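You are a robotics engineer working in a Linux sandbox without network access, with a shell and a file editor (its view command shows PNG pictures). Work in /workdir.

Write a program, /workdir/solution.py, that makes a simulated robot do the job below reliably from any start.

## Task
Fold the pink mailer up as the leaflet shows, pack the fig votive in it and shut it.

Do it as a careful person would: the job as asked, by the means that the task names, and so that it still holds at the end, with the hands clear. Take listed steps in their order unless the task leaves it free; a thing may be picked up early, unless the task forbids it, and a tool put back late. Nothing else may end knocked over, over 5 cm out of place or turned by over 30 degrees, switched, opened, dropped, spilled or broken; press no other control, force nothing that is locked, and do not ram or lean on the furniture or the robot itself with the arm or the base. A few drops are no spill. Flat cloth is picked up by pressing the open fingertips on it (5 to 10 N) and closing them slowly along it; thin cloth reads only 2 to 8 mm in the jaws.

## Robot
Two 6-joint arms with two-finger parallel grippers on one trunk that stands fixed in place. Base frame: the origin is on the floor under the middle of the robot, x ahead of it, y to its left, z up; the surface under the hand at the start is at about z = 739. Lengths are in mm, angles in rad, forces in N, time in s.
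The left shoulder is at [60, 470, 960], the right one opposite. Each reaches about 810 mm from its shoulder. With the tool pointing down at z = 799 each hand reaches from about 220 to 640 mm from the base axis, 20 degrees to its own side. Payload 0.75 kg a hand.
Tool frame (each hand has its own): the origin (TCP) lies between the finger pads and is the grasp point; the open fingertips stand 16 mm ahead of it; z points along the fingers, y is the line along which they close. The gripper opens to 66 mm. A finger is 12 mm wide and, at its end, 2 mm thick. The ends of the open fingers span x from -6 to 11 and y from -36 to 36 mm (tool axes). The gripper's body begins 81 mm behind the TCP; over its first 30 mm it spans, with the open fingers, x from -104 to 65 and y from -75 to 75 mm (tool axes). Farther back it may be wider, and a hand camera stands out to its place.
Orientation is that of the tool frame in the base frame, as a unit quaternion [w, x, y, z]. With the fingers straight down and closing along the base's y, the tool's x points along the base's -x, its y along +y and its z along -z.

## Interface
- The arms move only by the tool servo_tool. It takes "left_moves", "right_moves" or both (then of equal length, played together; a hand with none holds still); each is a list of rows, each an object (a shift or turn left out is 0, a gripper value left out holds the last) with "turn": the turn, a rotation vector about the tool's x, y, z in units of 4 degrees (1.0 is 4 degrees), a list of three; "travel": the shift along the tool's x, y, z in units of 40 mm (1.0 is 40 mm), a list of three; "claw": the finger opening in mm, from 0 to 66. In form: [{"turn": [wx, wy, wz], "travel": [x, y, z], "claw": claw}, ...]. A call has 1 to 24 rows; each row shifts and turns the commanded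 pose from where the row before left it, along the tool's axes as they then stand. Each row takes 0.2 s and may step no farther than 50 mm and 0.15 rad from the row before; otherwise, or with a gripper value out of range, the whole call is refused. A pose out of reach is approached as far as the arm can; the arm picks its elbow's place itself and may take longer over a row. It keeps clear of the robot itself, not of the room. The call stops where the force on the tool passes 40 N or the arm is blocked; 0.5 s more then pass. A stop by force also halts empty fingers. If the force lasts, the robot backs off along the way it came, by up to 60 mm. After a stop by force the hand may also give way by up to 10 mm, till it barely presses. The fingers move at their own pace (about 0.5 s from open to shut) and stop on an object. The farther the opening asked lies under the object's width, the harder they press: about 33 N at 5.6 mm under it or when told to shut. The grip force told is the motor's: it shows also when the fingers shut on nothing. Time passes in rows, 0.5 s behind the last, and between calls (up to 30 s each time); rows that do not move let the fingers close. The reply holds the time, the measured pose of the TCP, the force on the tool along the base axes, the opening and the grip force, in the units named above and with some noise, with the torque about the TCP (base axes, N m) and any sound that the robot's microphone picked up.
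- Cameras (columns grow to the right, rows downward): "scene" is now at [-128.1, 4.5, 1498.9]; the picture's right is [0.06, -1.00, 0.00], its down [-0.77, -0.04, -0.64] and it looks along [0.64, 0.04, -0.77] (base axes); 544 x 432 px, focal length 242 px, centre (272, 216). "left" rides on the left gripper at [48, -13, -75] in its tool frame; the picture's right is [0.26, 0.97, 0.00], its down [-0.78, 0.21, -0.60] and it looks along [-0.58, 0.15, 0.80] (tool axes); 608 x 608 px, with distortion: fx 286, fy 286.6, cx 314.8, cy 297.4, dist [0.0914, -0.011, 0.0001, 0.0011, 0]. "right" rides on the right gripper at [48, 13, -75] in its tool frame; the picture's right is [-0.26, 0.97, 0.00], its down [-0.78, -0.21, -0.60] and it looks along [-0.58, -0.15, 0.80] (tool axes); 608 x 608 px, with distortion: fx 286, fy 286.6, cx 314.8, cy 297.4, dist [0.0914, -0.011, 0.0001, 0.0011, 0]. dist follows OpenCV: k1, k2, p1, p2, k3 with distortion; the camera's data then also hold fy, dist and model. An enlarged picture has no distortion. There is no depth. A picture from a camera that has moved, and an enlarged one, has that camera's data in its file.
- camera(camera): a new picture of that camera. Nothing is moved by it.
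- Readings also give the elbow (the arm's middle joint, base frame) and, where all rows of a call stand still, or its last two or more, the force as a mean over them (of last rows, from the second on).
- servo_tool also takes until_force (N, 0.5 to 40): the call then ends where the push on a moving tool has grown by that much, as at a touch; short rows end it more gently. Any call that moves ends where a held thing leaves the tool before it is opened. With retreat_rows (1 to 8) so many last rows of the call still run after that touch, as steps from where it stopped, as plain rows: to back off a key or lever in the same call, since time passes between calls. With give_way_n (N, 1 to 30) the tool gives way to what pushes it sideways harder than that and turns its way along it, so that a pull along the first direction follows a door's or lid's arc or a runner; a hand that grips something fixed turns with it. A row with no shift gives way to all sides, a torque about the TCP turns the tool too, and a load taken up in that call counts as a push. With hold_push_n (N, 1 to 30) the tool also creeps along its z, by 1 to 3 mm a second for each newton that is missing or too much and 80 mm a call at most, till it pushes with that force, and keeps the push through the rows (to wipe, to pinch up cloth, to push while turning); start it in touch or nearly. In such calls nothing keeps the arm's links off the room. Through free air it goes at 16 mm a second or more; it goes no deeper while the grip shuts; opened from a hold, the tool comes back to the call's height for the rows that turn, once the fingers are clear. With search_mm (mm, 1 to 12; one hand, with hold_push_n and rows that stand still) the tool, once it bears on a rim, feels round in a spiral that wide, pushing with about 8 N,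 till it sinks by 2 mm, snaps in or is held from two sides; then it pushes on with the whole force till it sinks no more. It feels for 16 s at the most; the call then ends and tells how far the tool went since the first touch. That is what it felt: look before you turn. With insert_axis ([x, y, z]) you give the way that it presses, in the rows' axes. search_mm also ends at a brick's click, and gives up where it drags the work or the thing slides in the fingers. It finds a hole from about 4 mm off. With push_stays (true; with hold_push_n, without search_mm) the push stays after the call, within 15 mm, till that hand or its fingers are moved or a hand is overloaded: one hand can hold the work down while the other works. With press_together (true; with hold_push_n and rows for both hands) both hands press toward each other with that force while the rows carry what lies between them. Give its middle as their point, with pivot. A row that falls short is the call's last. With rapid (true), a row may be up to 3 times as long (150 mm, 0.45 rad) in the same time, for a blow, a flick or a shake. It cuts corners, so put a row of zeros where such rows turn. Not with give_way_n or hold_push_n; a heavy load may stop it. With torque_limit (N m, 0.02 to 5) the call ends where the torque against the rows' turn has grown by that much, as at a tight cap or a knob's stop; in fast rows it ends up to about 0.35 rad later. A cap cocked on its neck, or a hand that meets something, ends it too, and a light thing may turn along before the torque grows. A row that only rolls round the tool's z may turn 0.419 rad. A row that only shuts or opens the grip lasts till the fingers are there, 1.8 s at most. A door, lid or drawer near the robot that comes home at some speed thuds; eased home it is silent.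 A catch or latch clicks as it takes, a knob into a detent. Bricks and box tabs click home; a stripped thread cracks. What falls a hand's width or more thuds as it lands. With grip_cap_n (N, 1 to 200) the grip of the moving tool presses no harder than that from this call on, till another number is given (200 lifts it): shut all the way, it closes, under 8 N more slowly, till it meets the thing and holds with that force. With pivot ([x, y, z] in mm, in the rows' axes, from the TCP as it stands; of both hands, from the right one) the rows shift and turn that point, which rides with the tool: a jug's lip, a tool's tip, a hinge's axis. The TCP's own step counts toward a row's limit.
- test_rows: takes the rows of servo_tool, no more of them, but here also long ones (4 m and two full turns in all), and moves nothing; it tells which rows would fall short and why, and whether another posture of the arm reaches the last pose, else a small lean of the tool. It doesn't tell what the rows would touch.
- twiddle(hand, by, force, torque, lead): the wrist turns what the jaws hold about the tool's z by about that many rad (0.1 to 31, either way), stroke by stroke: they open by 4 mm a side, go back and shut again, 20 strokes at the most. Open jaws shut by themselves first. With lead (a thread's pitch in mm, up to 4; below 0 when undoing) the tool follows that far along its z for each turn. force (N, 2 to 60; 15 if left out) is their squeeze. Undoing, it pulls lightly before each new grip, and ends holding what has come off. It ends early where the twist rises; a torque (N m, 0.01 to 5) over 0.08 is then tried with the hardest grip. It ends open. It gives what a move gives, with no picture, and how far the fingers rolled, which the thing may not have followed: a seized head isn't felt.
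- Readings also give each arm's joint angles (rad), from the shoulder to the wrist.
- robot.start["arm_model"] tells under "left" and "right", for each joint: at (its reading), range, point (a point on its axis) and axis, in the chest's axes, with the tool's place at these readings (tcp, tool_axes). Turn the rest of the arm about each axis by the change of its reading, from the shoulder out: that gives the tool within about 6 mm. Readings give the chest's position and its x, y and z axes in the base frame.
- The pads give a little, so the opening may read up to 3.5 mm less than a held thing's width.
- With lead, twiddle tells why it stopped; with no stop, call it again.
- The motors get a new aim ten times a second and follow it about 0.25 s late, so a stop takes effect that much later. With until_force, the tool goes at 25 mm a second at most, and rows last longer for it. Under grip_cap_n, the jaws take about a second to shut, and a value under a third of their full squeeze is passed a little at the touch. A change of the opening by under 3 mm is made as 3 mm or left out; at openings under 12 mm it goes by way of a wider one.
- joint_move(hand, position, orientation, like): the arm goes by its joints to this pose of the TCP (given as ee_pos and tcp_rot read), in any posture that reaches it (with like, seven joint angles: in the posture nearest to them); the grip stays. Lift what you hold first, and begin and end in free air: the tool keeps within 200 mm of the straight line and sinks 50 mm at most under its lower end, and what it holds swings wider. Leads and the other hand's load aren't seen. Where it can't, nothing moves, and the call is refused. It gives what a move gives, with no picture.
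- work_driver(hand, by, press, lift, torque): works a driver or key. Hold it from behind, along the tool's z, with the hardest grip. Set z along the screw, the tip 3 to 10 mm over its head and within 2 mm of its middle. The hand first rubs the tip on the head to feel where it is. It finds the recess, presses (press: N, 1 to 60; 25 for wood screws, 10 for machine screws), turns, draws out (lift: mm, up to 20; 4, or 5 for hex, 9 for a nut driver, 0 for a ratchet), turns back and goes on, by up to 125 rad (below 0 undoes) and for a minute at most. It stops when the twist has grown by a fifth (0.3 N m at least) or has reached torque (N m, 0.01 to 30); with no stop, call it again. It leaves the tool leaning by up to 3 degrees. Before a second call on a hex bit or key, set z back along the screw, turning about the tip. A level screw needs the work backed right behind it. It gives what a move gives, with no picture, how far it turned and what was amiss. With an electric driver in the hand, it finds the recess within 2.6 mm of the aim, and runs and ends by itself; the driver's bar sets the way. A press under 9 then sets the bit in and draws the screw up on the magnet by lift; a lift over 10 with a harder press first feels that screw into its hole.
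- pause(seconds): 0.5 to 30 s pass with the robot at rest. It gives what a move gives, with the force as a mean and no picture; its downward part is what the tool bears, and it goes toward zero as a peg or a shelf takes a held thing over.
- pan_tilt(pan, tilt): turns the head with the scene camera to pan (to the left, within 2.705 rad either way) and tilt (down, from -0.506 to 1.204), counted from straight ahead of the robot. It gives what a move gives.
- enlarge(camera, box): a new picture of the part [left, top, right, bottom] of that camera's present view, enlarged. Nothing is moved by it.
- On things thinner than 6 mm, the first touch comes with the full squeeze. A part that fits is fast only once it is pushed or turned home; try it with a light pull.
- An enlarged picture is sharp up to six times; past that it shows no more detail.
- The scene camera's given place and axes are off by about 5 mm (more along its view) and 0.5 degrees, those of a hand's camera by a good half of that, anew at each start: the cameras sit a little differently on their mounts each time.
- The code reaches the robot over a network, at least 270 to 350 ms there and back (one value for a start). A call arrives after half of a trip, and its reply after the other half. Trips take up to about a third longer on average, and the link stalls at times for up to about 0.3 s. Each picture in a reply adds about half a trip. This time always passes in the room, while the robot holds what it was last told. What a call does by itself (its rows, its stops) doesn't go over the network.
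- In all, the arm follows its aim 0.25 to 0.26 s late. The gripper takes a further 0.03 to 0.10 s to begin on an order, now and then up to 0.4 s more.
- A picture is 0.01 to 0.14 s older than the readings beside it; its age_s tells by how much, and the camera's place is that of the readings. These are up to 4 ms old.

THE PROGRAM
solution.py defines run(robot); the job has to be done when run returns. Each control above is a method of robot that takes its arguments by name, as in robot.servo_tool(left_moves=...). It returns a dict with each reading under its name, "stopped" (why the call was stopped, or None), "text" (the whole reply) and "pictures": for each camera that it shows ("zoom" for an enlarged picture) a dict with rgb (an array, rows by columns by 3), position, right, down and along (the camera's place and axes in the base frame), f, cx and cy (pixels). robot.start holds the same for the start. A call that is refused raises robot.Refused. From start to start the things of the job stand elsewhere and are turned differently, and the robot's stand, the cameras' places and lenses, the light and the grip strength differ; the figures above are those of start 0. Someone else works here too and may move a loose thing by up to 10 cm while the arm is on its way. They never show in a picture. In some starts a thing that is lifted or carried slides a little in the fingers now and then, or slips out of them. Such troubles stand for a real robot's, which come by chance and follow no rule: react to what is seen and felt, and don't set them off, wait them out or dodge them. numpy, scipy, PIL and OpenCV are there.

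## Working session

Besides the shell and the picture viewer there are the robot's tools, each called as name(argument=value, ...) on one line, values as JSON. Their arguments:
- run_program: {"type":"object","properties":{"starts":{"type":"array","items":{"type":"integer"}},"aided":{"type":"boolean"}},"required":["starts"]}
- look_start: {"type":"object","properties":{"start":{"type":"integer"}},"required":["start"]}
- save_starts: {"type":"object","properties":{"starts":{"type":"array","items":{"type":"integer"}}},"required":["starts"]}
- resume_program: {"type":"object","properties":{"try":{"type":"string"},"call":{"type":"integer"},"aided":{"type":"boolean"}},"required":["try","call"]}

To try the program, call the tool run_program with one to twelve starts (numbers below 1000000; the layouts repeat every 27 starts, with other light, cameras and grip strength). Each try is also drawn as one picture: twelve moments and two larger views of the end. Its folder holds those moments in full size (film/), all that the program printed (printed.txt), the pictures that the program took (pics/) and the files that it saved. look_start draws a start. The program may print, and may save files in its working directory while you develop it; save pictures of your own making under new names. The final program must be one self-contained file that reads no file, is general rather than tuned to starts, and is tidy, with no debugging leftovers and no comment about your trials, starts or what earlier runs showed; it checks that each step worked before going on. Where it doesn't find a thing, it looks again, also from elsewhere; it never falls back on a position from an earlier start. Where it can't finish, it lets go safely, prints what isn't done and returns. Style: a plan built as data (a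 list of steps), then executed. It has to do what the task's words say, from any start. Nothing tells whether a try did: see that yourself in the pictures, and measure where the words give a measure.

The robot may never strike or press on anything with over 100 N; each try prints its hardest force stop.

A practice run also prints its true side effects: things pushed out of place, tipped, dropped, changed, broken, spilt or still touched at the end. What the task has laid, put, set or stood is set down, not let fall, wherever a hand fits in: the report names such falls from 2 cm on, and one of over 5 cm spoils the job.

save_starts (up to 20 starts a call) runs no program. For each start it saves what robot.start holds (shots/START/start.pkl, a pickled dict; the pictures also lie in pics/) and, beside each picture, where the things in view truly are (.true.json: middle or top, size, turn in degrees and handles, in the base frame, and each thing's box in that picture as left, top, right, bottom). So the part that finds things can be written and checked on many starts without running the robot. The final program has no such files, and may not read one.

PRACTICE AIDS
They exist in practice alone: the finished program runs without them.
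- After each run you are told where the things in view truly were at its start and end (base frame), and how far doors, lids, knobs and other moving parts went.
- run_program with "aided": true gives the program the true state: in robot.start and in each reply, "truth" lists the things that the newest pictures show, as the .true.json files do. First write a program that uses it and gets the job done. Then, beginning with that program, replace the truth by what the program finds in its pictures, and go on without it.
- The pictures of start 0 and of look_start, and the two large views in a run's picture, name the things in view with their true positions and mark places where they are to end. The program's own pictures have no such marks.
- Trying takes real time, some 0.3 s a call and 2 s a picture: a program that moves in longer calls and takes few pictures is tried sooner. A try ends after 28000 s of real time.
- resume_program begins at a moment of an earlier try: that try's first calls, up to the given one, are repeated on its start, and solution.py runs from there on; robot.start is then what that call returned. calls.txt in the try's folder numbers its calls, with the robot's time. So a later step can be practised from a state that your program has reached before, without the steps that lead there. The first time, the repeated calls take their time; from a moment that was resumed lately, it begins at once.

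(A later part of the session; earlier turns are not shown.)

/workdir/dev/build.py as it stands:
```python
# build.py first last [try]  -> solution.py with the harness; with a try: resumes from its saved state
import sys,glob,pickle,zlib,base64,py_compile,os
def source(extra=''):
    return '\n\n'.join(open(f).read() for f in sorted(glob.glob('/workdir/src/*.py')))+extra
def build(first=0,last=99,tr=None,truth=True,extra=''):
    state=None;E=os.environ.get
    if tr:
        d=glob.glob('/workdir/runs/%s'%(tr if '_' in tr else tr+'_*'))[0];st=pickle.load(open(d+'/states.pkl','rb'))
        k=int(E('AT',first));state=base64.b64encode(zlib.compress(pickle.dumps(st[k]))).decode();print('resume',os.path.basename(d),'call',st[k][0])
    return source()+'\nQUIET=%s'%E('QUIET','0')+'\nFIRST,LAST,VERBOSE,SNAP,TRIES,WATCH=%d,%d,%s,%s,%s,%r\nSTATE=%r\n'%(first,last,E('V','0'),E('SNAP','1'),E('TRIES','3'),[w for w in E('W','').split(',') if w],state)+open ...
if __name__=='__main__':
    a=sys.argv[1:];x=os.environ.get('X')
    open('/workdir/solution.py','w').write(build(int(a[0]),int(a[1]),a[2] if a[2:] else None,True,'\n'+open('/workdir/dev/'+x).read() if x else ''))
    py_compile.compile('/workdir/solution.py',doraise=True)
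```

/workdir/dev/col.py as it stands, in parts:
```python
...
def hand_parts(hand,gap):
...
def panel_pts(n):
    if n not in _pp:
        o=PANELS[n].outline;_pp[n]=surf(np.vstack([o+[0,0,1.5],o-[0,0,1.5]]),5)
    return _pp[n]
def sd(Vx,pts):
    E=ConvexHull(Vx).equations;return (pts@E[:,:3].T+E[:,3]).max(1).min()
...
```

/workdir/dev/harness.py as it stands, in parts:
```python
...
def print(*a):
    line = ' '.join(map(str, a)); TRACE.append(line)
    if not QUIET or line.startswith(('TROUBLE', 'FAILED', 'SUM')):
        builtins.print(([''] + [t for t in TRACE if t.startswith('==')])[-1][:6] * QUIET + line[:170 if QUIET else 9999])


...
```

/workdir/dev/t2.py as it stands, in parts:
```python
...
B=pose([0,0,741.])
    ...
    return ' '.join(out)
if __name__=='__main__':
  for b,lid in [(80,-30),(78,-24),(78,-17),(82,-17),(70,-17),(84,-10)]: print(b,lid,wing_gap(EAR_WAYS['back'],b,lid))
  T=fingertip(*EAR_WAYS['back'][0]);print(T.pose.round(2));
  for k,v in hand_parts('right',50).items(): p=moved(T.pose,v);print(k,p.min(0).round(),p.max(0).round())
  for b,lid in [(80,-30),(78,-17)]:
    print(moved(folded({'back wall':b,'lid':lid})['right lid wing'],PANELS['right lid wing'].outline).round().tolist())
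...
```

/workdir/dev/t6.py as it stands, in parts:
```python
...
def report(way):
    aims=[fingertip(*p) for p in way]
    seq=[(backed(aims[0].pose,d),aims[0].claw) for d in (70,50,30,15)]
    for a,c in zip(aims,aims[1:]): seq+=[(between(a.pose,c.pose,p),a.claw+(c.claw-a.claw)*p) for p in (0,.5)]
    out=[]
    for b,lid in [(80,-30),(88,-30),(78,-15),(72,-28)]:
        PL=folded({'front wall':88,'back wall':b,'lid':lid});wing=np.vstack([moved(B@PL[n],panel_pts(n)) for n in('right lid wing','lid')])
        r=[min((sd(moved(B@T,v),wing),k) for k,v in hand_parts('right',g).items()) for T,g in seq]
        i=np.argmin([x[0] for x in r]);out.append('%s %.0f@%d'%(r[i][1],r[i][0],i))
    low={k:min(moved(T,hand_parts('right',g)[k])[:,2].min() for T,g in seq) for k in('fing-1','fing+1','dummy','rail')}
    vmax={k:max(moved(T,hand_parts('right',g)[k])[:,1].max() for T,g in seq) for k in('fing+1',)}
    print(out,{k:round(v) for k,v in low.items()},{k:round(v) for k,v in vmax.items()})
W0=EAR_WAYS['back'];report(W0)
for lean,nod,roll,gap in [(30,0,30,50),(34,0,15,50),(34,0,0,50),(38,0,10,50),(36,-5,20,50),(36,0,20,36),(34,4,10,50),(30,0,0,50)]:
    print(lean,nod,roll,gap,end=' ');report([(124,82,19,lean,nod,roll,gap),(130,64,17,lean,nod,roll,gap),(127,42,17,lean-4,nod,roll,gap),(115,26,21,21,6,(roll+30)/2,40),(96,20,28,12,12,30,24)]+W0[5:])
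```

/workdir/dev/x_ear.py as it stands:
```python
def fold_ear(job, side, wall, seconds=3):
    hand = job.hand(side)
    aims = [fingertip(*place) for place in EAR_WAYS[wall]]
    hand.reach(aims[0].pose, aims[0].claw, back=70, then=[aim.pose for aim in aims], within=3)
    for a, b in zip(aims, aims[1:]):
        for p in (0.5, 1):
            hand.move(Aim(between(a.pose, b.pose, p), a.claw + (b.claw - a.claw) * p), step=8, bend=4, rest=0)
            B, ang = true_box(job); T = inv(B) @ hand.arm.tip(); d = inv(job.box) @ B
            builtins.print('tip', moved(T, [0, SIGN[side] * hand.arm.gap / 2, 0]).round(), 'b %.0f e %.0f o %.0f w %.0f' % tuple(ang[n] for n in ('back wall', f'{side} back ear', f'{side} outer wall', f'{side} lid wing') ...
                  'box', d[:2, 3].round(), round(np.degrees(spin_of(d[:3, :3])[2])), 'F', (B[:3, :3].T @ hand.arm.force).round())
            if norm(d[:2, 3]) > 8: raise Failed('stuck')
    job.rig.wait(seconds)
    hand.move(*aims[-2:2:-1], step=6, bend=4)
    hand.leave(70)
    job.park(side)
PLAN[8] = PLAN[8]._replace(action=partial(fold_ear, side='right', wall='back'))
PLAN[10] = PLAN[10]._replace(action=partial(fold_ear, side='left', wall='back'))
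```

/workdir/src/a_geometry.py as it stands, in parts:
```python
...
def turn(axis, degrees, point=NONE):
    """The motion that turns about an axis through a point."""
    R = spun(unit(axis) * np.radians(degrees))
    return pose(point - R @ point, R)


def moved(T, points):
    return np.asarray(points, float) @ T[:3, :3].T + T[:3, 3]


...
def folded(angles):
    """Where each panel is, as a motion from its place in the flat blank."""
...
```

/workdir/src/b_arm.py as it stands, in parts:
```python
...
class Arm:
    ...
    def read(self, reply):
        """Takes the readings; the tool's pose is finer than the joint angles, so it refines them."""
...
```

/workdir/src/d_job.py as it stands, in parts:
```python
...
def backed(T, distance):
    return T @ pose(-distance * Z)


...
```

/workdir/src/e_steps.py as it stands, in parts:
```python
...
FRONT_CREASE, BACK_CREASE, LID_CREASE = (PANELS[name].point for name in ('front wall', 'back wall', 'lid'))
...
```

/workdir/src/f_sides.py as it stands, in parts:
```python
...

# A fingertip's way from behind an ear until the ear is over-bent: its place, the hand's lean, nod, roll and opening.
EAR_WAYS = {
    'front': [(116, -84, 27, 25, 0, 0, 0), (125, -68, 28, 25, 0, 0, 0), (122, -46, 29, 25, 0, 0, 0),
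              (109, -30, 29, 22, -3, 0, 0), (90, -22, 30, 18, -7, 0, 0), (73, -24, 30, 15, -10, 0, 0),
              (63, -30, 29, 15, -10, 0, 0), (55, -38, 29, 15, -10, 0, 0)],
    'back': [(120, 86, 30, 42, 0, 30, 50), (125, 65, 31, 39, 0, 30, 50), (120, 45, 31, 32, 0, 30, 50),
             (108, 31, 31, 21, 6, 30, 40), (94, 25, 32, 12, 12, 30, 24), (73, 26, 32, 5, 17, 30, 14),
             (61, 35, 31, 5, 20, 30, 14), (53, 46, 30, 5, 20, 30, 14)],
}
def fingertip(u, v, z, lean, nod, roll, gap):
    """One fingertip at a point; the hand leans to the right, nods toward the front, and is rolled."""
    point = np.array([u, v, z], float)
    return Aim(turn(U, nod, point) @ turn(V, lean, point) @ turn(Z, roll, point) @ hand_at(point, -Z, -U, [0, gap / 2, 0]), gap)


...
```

```bash
cd /workdir/dev; python - <<'E'
s=open('t6.py').read()
s=s[:s.index('for lean,nod,roll,gap in')]+'''
if __name__=='__main__':
  for lean,nod,roll,gap in [(30,0,30,50),(30,4,30,36),(28,4,15,50),(28,4,0,50),(25,6,0,50),(30,6,20,36),(25,6,15,50),(25,10,10,30),(30,8,30,20),(30,0,60,20)]:
    builtins.print(lean,nod,roll,gap,end=' ');report([(124,78,19,lean,nod,roll,gap),(130,64,18,lean,nod,roll,gap),(127,42,18,lean-3,nod,roll,gap),(115,26,21,20,max(nod,6),(roll+30)/2,min(gap,36)),(96,20,28,12,12,30,min(gap,24))]+W0[5:])
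'''
s=s.replace("out.append('%s %.0f@%d'%(r[i][1],r[i][0],i))","out.append('%s %.0f@%d/%.0f'%(r[i][1],r[i][0],i,min(x[0] for x in r[:9])))")
open('t6.py','w').write(s)
E
python t6.py
```

```text
['fing+1 12@4/12', 'fing+1 9@17/12', 'fing+1 15@5/15', 'fing+1 13@4/13'] {'fing-1': 10, 'fing+1': 27, 'dummy': 31, 'rail': 55} {'fing+1': 128}
30 0 30 50 ['fing+1 6@4/6', 'fing+1 8@4/8', 'fing+1 5@4/5', 'fing+1 10@4/10'] {'fing-1': 3, 'fing+1': 16, 'dummy': 54, 'rail': 67} {'fing+1': 120}
30 4 30 36 ['fing+1 6@4/6', 'fing+1 5@4/5', 'fing+1 6@4/6', 'fing+1 14@4/14'] {'fing-1': 4, 'fing+1': 16, 'dummy': 57, 'rail': 64} {'fing+1': 116}
28 4 15 50 ['fing+1 7@4/7', 'fing+1 9@17/9', 'fing+1 8@4/8', 'fing+1 11@4/11'] {'fing-1': 6, 'fing+1': 16, 'dummy': 58, 'rail': 74} {'fing+1': 114}
28 4 0 50 ['fing+1 12@4/12', 'cam 7@4/7', 'cam 10@4/10', 'fing+1 14@4/14'] {'fing-1': 12, 'fing+1': 16, 'dummy': 60, 'rail': 85} {'fing+1': 109}
25 6 0 50 ['fing+1 8@4/8', 'cam 8@4/8', 'fing+1 9@4/9', 'fing+1 12@4/12'] {'fing-1': 11, 'fing+1': 16, 'dummy': 66, 'rail': 85} {'fing+1': 107}
30 6 20 36 ['fing+1 9@4/9', 'fing+1 9@17/9', 'fing+1 8@4/8', 'fing+1 14@4/14'] {'fing-1': 6, 'fing+1': 16, 'dummy': 54, 'rail': 66} {'fing+1': 113}
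25 6 15 50 ['fing+1 4@4/4', 'fing+1 4@4/4', 'fing+1 3@4/3', 'fing+1 10@4/10'] {'fing-1': 5, 'fing+1': 16, 'dummy': 66, 'rail': 75} {'fing+1': 111}
25 10 10 30 ['fing+1 7@4/7', 'fing+1 5@4/5', 'fing+1 5@4/5', 'fing+1 13@4/13'] {'fing-1': 8, 'fing+1': 16, 'dummy': 65, 'rail': 74} {'fing+1': 106}
30 8 30 20 ['rail 9@4/9', 'rail 6@5/6', 'rail 5@5/5', 'fing+1 17@4/17'] {'fing-1': 8, 'fing+1': 16, 'dummy': 61, 'rail': 61} {'fing+1': 111}
30 0 60 20 ['rail 3@4/3', 'rail -4@4/-4', 'rail -4@4/-4', 'rail 10@4/10'] {'fing-1': 7, 'fing+1': 17, 'dummy': 72, 'rail': 59} {'fing+1': 119}
```

```bash
cd /workdir; python - <<'E'
p='src/f_sides.py';s=open(p).read()
a=s.index("    'back': [(120, 86");b=s.index("             (61, 35, 31")
s=s[:a]+"""    'back': [(125, 78, 19, 31, 3, 6, 50), (130, 63, 18, 31, 3, 6, 50), (127, 42, 18, 28, 3, 8, 50),
             (115, 26, 21, 21, 6, 18, 38), (96, 20, 28, 12, 12, 28, 24), (73, 25, 32, 5, 17, 30, 14),
"""+s[b:]
s=s.replace("""# A fingertip's way from behind an ear until the ear is over-bent: its place, the hand's lean, nod, roll and opening.
""","""# A fingertip's way from behind an ear until the ear is over-bent: its place, the hand's lean, nod, roll and opening.
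# A back ear is pushed low and far out, or its wall would tip forward and jam it on the floor.
""")
open(p,'w').write(s)
E
cd dev; python -c "
from t6 import *" ; (timeout 200 python dry2.py 8 10 3 6 9 > /tmp/da.txt 2>&1 &); timeout 200 python dry2.py 8 10 7 8 10 2>&1 | cut -c1-220; sleep 3; cut -c1-220 /tmp/da.txt; cd ..;  X=x_ear.py QUIET=1 SNAP=0 TRIES=1 python dev/build.py 8 11 080_start141
```

```text
['fing+1 14@4/14', 'fing+1 9@17/10', 'cam 13@4/13', 'fing+1 16@4/16'] {'fing-1': 10, 'fing+1': 16, 'dummy': 51, 'rail': 78} {'fing+1': 112}
  work [360.  78.]
start 7 [357. 159.] 112 calls 272 s
    8 fold the right back ear: Lcam/Rcam 13
    10 fold the left back ear: Lcam/Rcam 13
  work [360.  78.]
start 8 [428.  88.] 112 calls 272 s
    8 fold the right back ear: Lcam/Rcam 13
    10 fold the left back ear: Lcam/Rcam 12
  work [350.  17.]
start 10 [392.  53.] 113 calls 272 s
    8 fold the right back ear: Lcam/Rcam 13
    10 fold the left back ear: Lcam/Rcam 13
  work [360.  78.]
start 3 [392. 124.] 112 calls 271 s
    8 fold the right back ear: Lcam/Rcam 13
    10 fold the left back ear: Lcam/Rcam 13
  work [350.  18.]
start 6 [322. 124.] 113 calls 274 s
    8 fold the right back ear: r fing+1/votives 9; Lcam/Rcam 13
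    10 fold the left back ear: Lcam/Rcam 12
  work [350.  17.]
start 9 [357.  88.] 113 calls 272 s
    8 fold the right back ear: Lcam/Rcam 13
    10 fold the left back ear: Lcam/Rcam 13
resume 080_start141 call 226
```

resume_program(try="080_start141", call=226, aided=true)

```text
start 141: the program ran to its end; ended at 727 s after 91 calls; force stops 0; side effects: vt mailer front is still touched; picture: runs/082_start141/film.png
truly, at the start (base frame, mm): pink mailer middle [322.0, 124.0, 742.0], turned -45.0 degrees; fig votive middle [544.0, -112.0, 767.0], turned -53.0 degrees; pink mailer inside top [325.0, 127.0, 744.0], turned -45.0 degrees; pink mailer back wall middle [383.0, 185.0, 743.0], turned to 0.2 degrees (shut 90.0, open 0.0); grey silicone mat middle [411.0, 195.0, 741.0], turned -135.0 degrees; pink mailer lid middle [442.0, 244.0, 743.0], turned to 0.1 degrees (shut 90.0, open 0.0); pink mailer left back ear middle [304.0, 261.0, 743.0], turned to -0.0 degrees (shut 90.0, open 0.0); pink mailer left lid wing middle [373.0, 315.0, 743.0], turned to 0.0 degrees (shut 90.0, open 0.0); pink mailer right back ear middle [459.0, 106.0, 743.0], turned to -0.0 degrees (shut 90.0, open 0.0); pink mailer right lid wing middle [513.0, 175.0, 743.0], turned to 0.0 degrees (shut 90.0, open 0.0); pink mailer tuck flap middle [499.0, 301.0, 744.0], turned to -0.0 degrees (shut 90.0, open 0.0); pink mailer left outer wall middle [238.0, 207.0, 742.0], turned to -0.0 degrees (shut 90.0, open 0.0); pink mailer right outer wall middle [405.0, 40.0, 742.0], turned to -0.0 degrees (shut 90.0, open 0.0); pink mailer left wall top middle [215.0, 230.0, 742.0], turned to -0.0 degrees (shut 90.0, open 0.0); pink mailer right wall top middle [428.0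, 17.0, 742.0], turned to -0.0 degrees (shut 90.0, open 0.0); pink mailer front wall middle [261.0, 63.0, 742.0], turned to 0.0 degrees (shut 90.0, open 0.0)
truly, at the end (base frame, mm): pink mailer middle [352.0, 13.0, 743.0], turned -91.0 degrees; fig votive middle [547.0, -114.0, 767.0], turned -52.0 degrees; pink mailer inside top [356.0, 13.0, 744.0], turned -91.0 degrees; pink mailer right front ear middle [318.0, -72.0, 771.0], turned to 87.7 degrees (shut 90.0, open 0.0); pink mailer front wall middle [294.0, 14.0, 771.0], turned to 89.1 degrees (shut 90.0, open 0.0); pink mailer right outer wall middle [350.0, -104.0, 742.0], turned to 0.0 degrees (shut 90.0, open 0.0); pink mailer right back ear middle [392.0, -72.0, 778.0], turned to 90.7 degrees (shut 90.0, open 0.0); pink mailer right wall top middle [349.0, -137.0, 742.0], turned to -0.0 degrees (shut 90.0, open 0.0); pink mailer back wall middle [417.0, 12.0, 771.0], turned to 71.4 degrees (shut 90.0, open 0.0); pink mailer left front ear middle [321.0, 99.0, 771.0], turned to 89.7 degrees (shut 90.0, open 0.0); pink mailer right inner wall middle [349.0, -170.0, 742.0], turned to -0.0 degrees (shut 90.0, open 0.0); pink mailer left back ear middle [394.0, 99.0, 778.0], turned to 86.6 degrees (shut 90.0, open 0.0); pink mailer right lid wing middle [464.0, -87.0, 838.0], turned to 0.8 degrees (shut 90.0, open 0.0); pink mailer left outer wall middle [353.0, 131.0, 743.0], turned to 0.5 degrees (shut 90.0, open 0.0); pink mailer lid middle [465.0, 11.0, 838.0], turned to -27.5 degrees (shut 90.0, open 0.0); pink mailer left wall top middle [354.0, 164.0, 744.0], turned to 1.2 degrees (shut 90.0, open 0.0)
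truly, parts that move: pink mailer back wall turns from 90 (shut) to 0 (open) degrees: 0.2 at the start, 0.2 to 92.4 on the way, 71.4 at the end; pink mailer lid turns from 90 (shut) to 0 (open) degrees: 0.1 at the start, -28.8 to 0.1 on the way, -27.5 at the end; pink mailer left back ear turns from 90 (shut) to 0 (open) degrees: -0 at the start, -6.4 to 149.8 on the way, 86.6 at the end; pink mailer left lid wing turns from 90 (shut) to 0 (open) degrees: 0 at the start, 0 to 1.4 on the way, 1.3 at the end; pink mailer right back ear turns from 90 (shut) to 0 (open) degrees: -0 at the start, -6.4 to 156.8 on the way, 90.7 at the end; pink mailer right lid wing turns from 90 (shut) to 0 (open) degrees: 0 at the start, 0 to 0.9 on the way, 0.8 at the end; pink mailer tuck flap turns from 90 (shut) to 0 (open) degrees: -0 at the start, -0.7 to -0 on the way, -0.7 at the end; pink mailer left outer wall turns from 90 (shut) to 0 (open) degrees: -0 at the start, -0 to 1 on the way, 0.5 at the end
tip [126.  73.  19.] b 79 e -6 o 0 w 1 box [ 1. -2.] 0 F [-5.  6. -4.]
tip [129.  67.  20.] b 79 e 1 o 0 w 1 box [ 1. -2.] 0 F [-4.  7. -4.]
tip [129.  57.  20.] b 83 e 10 o 0 w 1 box [ 1. -2.] 0 F [-4.  7. -4.]
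tip [126.  47.  20.] b 84 e 21 o 0 w 1 box [ 2. -2.] 0 F [-5.  7. -6.]
tip [121.  39.  20.] b 85 e 36 o 0 w 1 box [ 2. -2.] 0 F [ 3. -0. -5.]
tip [114.  32.  23.] b 83 e 53 o 0 w 1 box [ 2. -2.] 0 F [ 3. -0. -4.]
tip [106.  26.  23.] b 82 e 68 o 0 w 1 box [ 2. -2.] 0 F [ 6. -5.  2.]
tip [96. 22. 25.] b 84 e 88 o 0 w 1 box [ 2. -2.] 0 F [ 8. -4.  1.]
tip [84. 25. 28.] b 81 e 106 o 0 w 1 box [ 2. -2.] 0 F [ 9. -5.  2.]
tip [73. 28. 30.] b 80 e 120 o 0 w 1 box [ 2. -2.] 0 F [ 9. -4.  2.]
tip [67. 33. 30.] b 79 e 130 o 0 w 1 box [ 2. -2.] 0 F [ 6. -4.  2.]
tip [61. 37. 29.] b 79 e 140 o 0 w 1 box [ 2. -2.] 0 F [ 8. -3.  2.]
tip [56. 42. 28.] b 77 e 150 o 0 w 1 box [ 2. -2.] 0 F [ 8. -5.  3.]
tip [53. 48. 28.] b 70 e 157 o 0 w 1 box [ 2. -2.] 0 F [ 9. -5.  1.]
tip [-138.   85.   31.] b 53 e -3 o 1 w 1 box [2. 1.] -2 F [-3. 14.  6.]
tip [-138.   78.   36.] b 61 e 0 o 1 w 1 box [ 2. -0.] -2 F [-3. 14.  8.]
tip [-139.   71.   39.] b 67 e 4 o 1 w 1 box [ 2. -0.] -2 F [-8. 11. 12.]
tip [-138.   63.   41.] b 75 e 7 o 1 w 1 box [ 2. -0.] -2 F [-12.   9.  15.]
tip [-138.   57.   42.] b 83 e 8 o 1 w 1 box [ 2. -0.] -2 F [-26.  -3.  19.]
tip [-122.   21.   41.] b 92 e 50 o 1 w 1 box [7. 3.] -5 F [-11. -11.  13.]
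tip [-111.   17.   23.] b 90 e 67 o 0 w 1 box [4. 1.] -2 F [-7. -6.  2.]
tip [-100.   17.   26.] b 85 e 85 o 0 w 1 box [3. 1.] -1 F [-8. -6.  2.]
tip [-88.  18.  28.] b 82 e 101 o 0 w 1 box [3. 1.] -1 F [-7. -5.  2.]
tip [-77.  21.  31.] b 80 e 115 o 0 w 1 box [3. 1.] -1 F [-8. -5.  1.]
tip [-68.  26.  31.] b 79 e 125 o 0 w 1 box [2. 1.] -1 F [-8. -5.  2.]
tip [-63.  32.  29.] b 79 e 133 o 0 w 1 box [2. 1.] -1 F [-8. -6.  2.]
tip [-58.  35.  28.] b 79 e 141 o 0 w 1 box [2. 1.] -1 F [-8. -6.  2.]
tip [-55.  41.  28.] b 75 e 149 o 0 w 1 box [2. 1.] -1 F [-9. -7.  2.]
== 11 SUM f=89 b=71 lid=-28 tuck=-1 Llidw=1 Lo=0 Lt=1 Li=1 Rlidw=1 Ro=0 Rt=-0 Ri=-0
```

```bash
cd /workdir/dev; cat > t7.py <<'E'
from t2 import *
def rep(first,b,lid,follow):
    a=fingertip(*first);T0=turn(U,(b-80)*follow,BACK_CREASE)@a.pose
    seq=[backed(T0,d) for d in (70,55,40,25,12,0)]
    PL=folded({'back wall':b,'lid':lid,'right back ear':-9})
    P=lambda *ns:np.vstack([moved(B@PL[n],panel_pts(n)) for n in ns])
    wing,ear=P('right lid wing','lid'),P('right back ear');H=hand_parts('right',a.claw)
    return 'w%.0f e%.0f'%tuple(min(sd(moved(B@T,v),p) for T in seq for v in H.values()) for p in (wing,ear))
for first in [(125,78,19,31,3,6,50),(120,86,30,42,0,30,50),(119,86,26,30,0,30,50),(127,88,19,31,3,6,50),(129,88,19,31,0,0,50),(130,90,19,31,0,0,56),(131,86,19,31,0,0,56),(131,86,19,31,-3,0,56)]:
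    for follow in (0,1):
        print(first,follow,[rep(first,b,lid,follow) for b,lid in [(83,-30),(80,-28),(78,-15),(73,-28),(69,-24)]])
E
python t7.py
```

```text
(125, 78, 19, 31, 3, 6, 50) 0 ['w15 e5', 'w15 e3', 'w13 e2', 'w16 e-1', 'w17 e-3']
(125, 78, 19, 31, 3, 6, 50) 1 ['w14 e3', 'w15 e3', 'w10 e3', 'w15 e3', 'w16 e3']
(120, 86, 30, 42, 0, 30, 50) 0 ['w13 e12', 'w13 e10', 'w16 e8', 'w12 e5', 'w13 e2']
(120, 86, 30, 42, 0, 30, 50) 1 ['w12 e10', 'w13 e10', 'w18 e10', 'w13 e10', 'w13 e10']
(119, 86, 26, 30, 0, 30, 50) 0 ['w0 e12', 'w-1 e10', 'w3 e8', 'w1 e4', 'w4 e2']
(119, 86, 26, 30, 0, 30, 50) 1 ['w-1 e10', 'w-1 e10', 'w5 e10', 'w-1 e10', 'w0 e10']
(127, 88, 19, 31, 3, 6, 50) 0 ['w11 e15', 'w14 e13', 'w7 e12', 'w15 e8', 'w14 e6']
(127, 88, 19, 31, 3, 6, 50) 1 ['w15 e13', 'w14 e13', 'w4 e13', 'w14 e13', 'w11 e13']
(129, 88, 19, 31, 0, 0, 50) 0 ['w4 e17', 'w7 e15', 'w-1 e13', 'w16 e10', 'w19 e7']
(129, 88, 19, 31, 0, 0, 50) 1 ['w9 e15', 'w7 e15', 'w-4 e15', 'w7 e15', 'w4 e15']
(130, 90, 19, 31, 0, 0, 56) 0 ['w5 e18', 'w7 e17', 'w-0 e15', 'w17 e12', 'w20 e9']
(130, 90, 19, 31, 0, 0, 56) 1 ['w9 e17', 'w7 e17', 'w-3 e17', 'w7 e17', 'w4 e17']
(131, 86, 19, 31, 0, 0, 56) 0 ['w7 e15', 'w10 e13', 'w2 e11', 'w19 e8', 'w21 e6']
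(131, 86, 19, 31, 0, 0, 56) 1 ['w11 e13', 'w10 e13', 'w-1 e13', 'w10 e13', 'w6 e13']
(131, 86, 19, 31, -3, 0, 56) 0 ['w4 e16', 'w6 e14', 'w-1 e12', 'w16 e9', 'w19 e7']
(131, 86, 19, 31, -3, 0, 56) 1 ['w8 e14', 'w6 e14', 'w-4 e14', 'w6 e14', 'w4 e14']
```

```bash
cd /workdir; grep -n "EAR_WAYS" -A14 src/f_sides.py | head -80; ls dev; ls runs | tail -20
```

```text
5:EAR_WAYS = {
6-    'front': [(116, -84, 27, 25, 0, 0, 0), (125, -68, 28, 25, 0, 0, 0), (122, -46, 29, 25, 0, 0, 0),
7-              (109, -30, 29, 22, -3, 0, 0), (90, -22, 30, 18, -7, 0, 0), (73, -24, 30, 15, -10, 0, 0),
8-              (63, -30, 29, 15, -10, 0, 0), (55, -38, 29, 15, -10, 0, 0)],
9-    'back': [(125, 78, 19, 31, 3, 6, 50), (130, 63, 18, 31, 3, 6, 50), (127, 42, 18, 28, 3, 8, 50),
10-             (115, 26, 21, 21, 6, 18, 38), (96, 20, 28, 12, 12, 28, 24), (73, 25, 32, 5, 17, 30, 14),
11-             (61, 35, 31, 5, 20, 30, 14), (53, 46, 30, 5, 20, 30, 14)],
12-}
13-
14-
15-def fingertip(u, v, z, lean, nod, roll, gap):
16-    """One fingertip at a point; the hand leans to the right, nods toward the front, and is rolled."""
17-    point = np.array([u, v, z], float)
18-    return Aim(turn(U, nod, point) @ turn(V, lean, point) @ turn(Z, roll, point) @ hand_at(point, -Z, -U, [0, gap / 2, 0]), gap)
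19-
--
105:    aims = [fingertip(*place) for place in EAR_WAYS[wall]]
106-    hand.reach(aims[0].pose, aims[0].claw, back=70, then=[aim.pose for aim in aims], within=3)
107-    hand.move(*aims[1:], step=8, bend=4)
108-    job.rig.wait(seconds)
109-    say(job, 'held')
110-    hand.move(*aims[-2:2:-1], step=6, bend=4)
111-    hand.leave(70)
112-    job.park(side)
113-
114-
115-def raise_outer_wall(job, side, v=-25):
116-    """The holder heels the blank so that a finger gets under the side flap, which the finger then lifts."""
117-    holder, hand = job.hand(OTHER[side]), job.hand(side)
118-    grip = holder.aimed()
119-
an10.py
an11.py
an12.py
an13.py
an14.py
an15.py
an3.py
an4.py
an5.py
an6.py
an7.py
an8.py
an9.py
arm.py
armlib.py
base.py
body.py
build.py
cal0.py
cal1.py
cal2.py
cal3.py
cal4.py
cal_s0.py
calc.pkl
calls.py
calo.py
calviews.pkl
col.py
ctl.py
dry.py
dry2.py
e1.py
e10.py
e11.py
e12.py
e13.py
e2.py
e3.py
e4.py
e5.py
e6.py
e7.py
e8.py
e9.py
ends.py
exp.py
final.py
fing.py
fingX.pkl
fit0.py
harness.py
heel1.py
heel2.py
k.py
kin.py
leaf.py
marg0.pkl
marg1.pkl
mk.sh
ov.py
place1.py
place2.py
place3.py
place4.py
plan2.py
seg.pkl
selcal.py
sheet.py
solution_v1.py
solution_v2.py
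strip.py
t1.py
t2.py
t3.py
t4.py
t5.py
t6.py
t7.py
thawk.py
tl.py
tl2.py
top.py
v.py
views.pkl
vis.py
vs.py
vt1.py
vt2.py
vt3.py
vt4.py
vt5.py
vv0.py
vv1.py
x1.py
x2.py
x3.py
x4.py
x5.py
x6.py
x7.py
x_ear.py
x_marg.py
x_slip.py
078_start138
078_start142
078_start143
079_start139
079_start140
079_start141
079_start144
079_start145
079_start146
079_start147
079_start148
079_start149
079_start150
079_start151
079_start152
080_start141
080_start144
080_start146
081_start141
082_start141
```

```bash
cd /workdir; cat src/f_sides.py; cat dev/t7.py; cat dev/x_ear.py
```

```text
# ---------------------------------------------------------------- ears and side walls

# A fingertip's way from behind an ear until the ear is over-bent: its place, the hand's lean, nod, roll and opening.
# A back ear is pushed low and far out, or its wall would tip forward and jam it on the floor.
EAR_WAYS = {
    'front': [(116, -84, 27, 25, 0, 0, 0), (125, -68, 28, 25, 0, 0, 0), (122, -46, 29, 25, 0, 0, 0),
              (109, -30, 29, 22, -3, 0, 0), (90, -22, 30, 18, -7, 0, 0), (73, -24, 30, 15, -10, 0, 0),
              (63, -30, 29, 15, -10, 0, 0), (55, -38, 29, 15, -10, 0, 0)],
    'back': [(125, 78, 19, 31, 3, 6, 50), (130, 63, 18, 31, 3, 6, 50), (127, 42, 18, 28, 3, 8, 50),
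             (115, 26, 21, 21, 6, 18, 38), (96, 20, 28, 12, 12, 28, 24), (73, 25, 32, 5, 17, 30, 14),
             (61, 35, 31, 5, 20, 30, 14), (53, 46, 30, 5, 20, 30, 14)],
}


def fingertip(u, v, z, lean, nod, roll, gap):
    """One fingertip at a point; the hand leans to the right, nods toward the front, and is rolled."""
    point = np.array([u, v, z], float)
    return Aim(turn(U, nod, point) @ turn(V, lean, point) @ turn(Z, roll, point) @ hand_at(point, -Z, -U, [0, gap / 2, 0]), gap)


def beside(point, tilt, finger=0, nod=0):
    """The pose that closes across the side wall, tilted outward, with the point `finger` mm out from between the tips."""
    along = [-sin(tilt) * cos(nod), sin(nod), -cos(tilt) * cos(nod)]
    return hand_at(np.array(point, float), along, -V, [0, -finger, 0])


SIDE_CREASE = PANELS['right outer wall'].point
SIDE_GRIP = beside([EAR_U, 31, 29], 3, nod=22)


def choose_work_place(job):
    """Squarely before the robot, as near as the hands can work, and drawn forward from what stands behind the blank."""
    for x in range(350, 390, 5):
        job.work_place = job.place_ahead(x, -90, V, -55)
        if all(Hand(job, name, job.work_place).margin([on_front_wall(45, 30, 84, 25, -U)]) > 0.22 for name in SIGN):
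            break


def shifting(holder, grip, goal):
    """The poses by which a hand that holds the mailer at `grip` sets it at a new place; none if it stands there."""
    box = holder.job.box
    shift = inv(holder.frame) @ goal @ inv(box) @ holder.frame
    way = [pose(4 * Z) @ between(np.eye(4), shift, part) @ grip for part in (0, 0.33, 0.67, 1)] + [shift @ grip]
    return way if any(np.greater(apart(box, goal), (10, 0.06))) else []


def set_mailer(job, name, grip, goal, layers):
    """The hand that holds the mailer at `grip` sets it at a place and bears down on it."""
    holder = job.hand(name)
    way = shifting(holder, grip, goal)
    if way:
        holder.glide(*map(Aim, way), step=8, bend=3)
        holder.confirm_pinch(layers)
        job.box = goal
    job.hand(name).glide(Aim(grip, 0, -6 * Z), within=4)
    say(job, 'holds')
    holder.confirm_pinch(layers)
    job.look()


def hold_and_place(job, name, first, grip, layers=1):
    """Pinches the mailer at `first`, and holds it at `grip` at the work place."""
    holder = job.hand(name)
    holder.reach(first, 26, back=70, then=shifting(holder, grip, job.work_place))
    holder.pinch(layers)
    set_mailer(job, name, grip, job.work_place, layers)


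def hold_front(job, name):
    """A hand pinches the front wall on its own side."""
    job.let_go()
    lean = 16 if job.angles[f'{name} outer wall'] > 20 else 25
    hold_and_place(job, name, *[on_front_wall(45, 30, angle, lean, -U) for angle in (job.angles['front wall'], 88)])


def hold_side(job, name):
    """A hand pinches the locked side wall on its own side."""
    job.let_go()
    hold_and_place(job, name, SIDE_GRIP, SIDE_GRIP, layers=3)


def hold_ear(job, name):
    """A hand pinches the back ear on its own side and presses it to the floor, which draws the back wall upright."""
    job.take_hold(Hold(hold_front, OTHER[name], Hand.release))
    holder, start = job.hand(name), job.angles['back wall']

    def grip(wall):
        return turn(U, wall - 90, BACK_CREASE) @ SIDE_GRIP

    holder.reach(grip(start), 34, back=60, then=[grip(93)])
    holder.pinch(grip_cap_n=20)
    holder.move(*[Aim(grip(wall), 0, -3 * Z) for wall in span(start, 91, 5)], bend=3, rest=0)
    holder.move(Aim(grip(92), 0, -6 * Z), rest=3, grip_cap_n=200)
    say(job, 'down')
    eased = turn(U, -4, BACK_CREASE) @ holder.tip()
    holder.glide(Aim(eased, 0, -4 * Z, moved(inv(eased), BACK_CREASE + EAR_U * U)), bend=2, within=3)
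    job.angles['back wall'] = 88
    say(job, 'holds')
    job.let_go()


def fold_ear(job, side, wall, seconds=3):
    """A fingertip pushes the ear round until it lies nearly flat on its wall; it springs back to a right angle."""
    hand = job.hand(side)
    aims = [fingertip(*place) for place in EAR_WAYS[wall]]
    hand.reach(aims[0].pose, aims[0].claw, back=70, then=[aim.pose for aim in aims], within=3)
    hand.move(*aims[1:], step=8, bend=4)
    job.rig.wait(seconds)
    say(job, 'held')
    hand.move(*aims[-2:2:-1], step=6, bend=4)
    hand.leave(70)
    job.park(side)


def raise_outer_wall(job, side, v=-25):
    """The holder heels the blank so that a finger gets under the side flap, which the finger then lifts."""
    holder, hand = job.hand(OTHER[side]), job.hand(side)
    grip = holder.aimed()

    def lifting(angle):
        point = SIDE_CREASE + [104 * cos(angle) + 2 * sin(angle), v, 104 * sin(angle) + 4 * cos(angle)]
        return beside(point, np.interp(angle, [0, 90], [60, 25]), 33)

    arc = [lifting(angle) for angle in span(0, 96, 8)]
    holder.move(Aim(turn(V, 6, SIDE_CREASE) @ grip), step=4, bend=2)
    hand.reach(pose(36 * U + 2 * Z) @ arc[0], 66, back=50, then=arc)
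    hand.glide(Aim(arc[0]), step=8)
    say(job, 'under')
    together((hand, [Aim(arc[2])]), (holder, [Aim(grip, 0, -6 * Z)]), step=4, bend=2)
    hand.move(*map(Aim, arc[3:]), step=10, bend=4)
    say(job, 'up')
    hand.move(*map(Aim, arc[-2:3:-1]), step=10, bend=4)
    hand.glide(Aim(pose(45 * U) @ arc[4]))
    job.park(side)


# The inner fingertip's way that folds the inner wall over and down: its u and z, the hand's tilt, nod and opening.
INNER_WALL_WAY = [(178, 42, 45, 0, 30), (160, 68, 42, 0, 36), (135, 88, 38, 0, 44), (108, 99, 34, 0, 52),
                  (86, 102, 30, 0, 60), (66, 96, 30, 0, 60), (51, 82, 30, 2, 60), (45, 63, 28, 5, 58),
                  (46, 45, 20, 8, 50), (51, 30, 12, 11, 42), (56, 17, 5, 13, 35), (61, 12, 0, 14, 29)]


def lock_inner_wall(job, side, v=-8):
    """One finger folds the inner wall over the ears while the other backs the outer wall; a squeeze clicks it home."""
    hand, clicks = job.hand(side), job.rig.clicks

    def squeezing(z, tilt=0, press=0):
        return Aim(beside([89.5, v, z], tilt, 4.5, 14), 0, -press * Z)

    aims = [Aim(beside([u, v, z], tilt, -gap / 2, nod), gap) for u, z, tilt, nod, gap in INNER_WALL_WAY]
    hand.reach(pose(20 * U) @ aims[0].pose, aims[0].claw, back=40, then=[aim.pose for aim in aims], within=3)
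    hand.move(*aims, step=8, bend=4)
    job.angles.update({f'{side} outer wall': 50, f'{side} wall top': 55, f'{side} inner wall': 55})
    say(job, 'over')
    for _ in range(4):
        hand.move(squeezing(12), step=3, rest=4, grip_cap_n=200)
        say(job, 'squeezed')
        if hand.arm.gap > 11:
            hand.move(squeezing(12, 10), squeezing(12), bend=2)
            say(job, 'rocked')
        hand.jaws(0, grip_cap_n=7)
        hand.move(squeezing(7, press=8), step=1.5, rest=2)
        say(job, 'slid')
        if job.rig.clicks > clicks:
            break
        hand.move(Aim(beside([90.5, v, 14], 0, 10, 14), 20), step=3)
    else:
        raise Failed(f'the {side} inner wall did not click')
    hand.move(Aim(squeezing(10).pose, 26), step=3, rest=2)
    hand.leave(80)
    job.park(side)
    locked = {f'{side} outer wall': 90, f'{side} wall top': 82, f'{side} inner wall': 97,
              f'{side} front ear': 90, f'{side} back ear': 90}
    job.angles.update(locked)
    job.fixed.update(locked)
from t2 import *
def rep(first,b,lid,follow):
    a=fingertip(*first);T0=turn(U,(b-80)*follow,BACK_CREASE)@a.pose
    seq=[backed(T0,d) for d in (70,55,40,25,12,0)]
    PL=folded({'back wall':b,'lid':lid,'right back ear':-9})
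    P=lambda *ns:np.vstack([moved(B@PL[n],panel_pts(n)) for n in ns])
    wing,ear=P('right lid wing','lid'),P('right back ear');H=hand_parts('right',a.claw)
    return 'w%.0f e%.0f'%tuple(min(sd(moved(B@T,v),p) for T in seq for v in H.values()) for p in (wing,ear))
for first in [(125,78,19,31,3,6,50),(120,86,30,42,0,30,50),(119,86,26,30,0,30,50),(127,88,19,31,3,6,50),(129,88,19,31,0,0,50),(130,90,19,31,0,0,56),(131,86,19,31,0,0,56),(131,86,19,31,-3,0,56)]:
    for follow in (0,1):
        print(first,follow,[rep(first,b,lid,follow) for b,lid in [(83,-30),(80,-28),(78,-15),(73,-28),(69,-24)]])
def fold_ear(job, side, wall, seconds=3):
    hand = job.hand(side)
    aims = [fingertip(*place) for place in EAR_WAYS[wall]]
    hand.reach(aims[0].pose, aims[0].claw, back=70, then=[aim.pose for aim in aims], within=3)
    for a, b in zip(aims, aims[1:]):
        for p in (0.5, 1):
            hand.move(Aim(between(a.pose, b.pose, p), a.claw + (b.claw - a.claw) * p), step=8, bend=4, rest=0)
            B, ang = true_box(job); T = inv(B) @ hand.arm.tip(); d = inv(job.box) @ B
            builtins.print('tip', moved(T, [0, SIGN[side] * hand.arm.gap / 2, 0]).round(), 'b %.0f e %.0f o %.0f w %.0f' % tuple(ang[n] for n in ('back wall', f'{side} back ear', f'{side} outer wall', f'{side} lid wing')),
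                  'box', d[:2, 3].round(), round(np.degrees(spin_of(d[:3, :3])[2])), 'F', (B[:3, :3].T @ hand.arm.force).round())
            if norm(d[:2, 3]) > 8: raise Failed('stuck')
    job.rig.wait(seconds)
    hand.move(*aims[-2:2:-1], step=6, bend=4)
    hand.leave(70)
    job.park(side)
PLAN[8] = PLAN[8]._replace(action=partial(fold_ear, side='right', wall='back'))
PLAN[10] = PLAN[10]._replace(action=partial(fold_ear, side='left', wall='back'))
```

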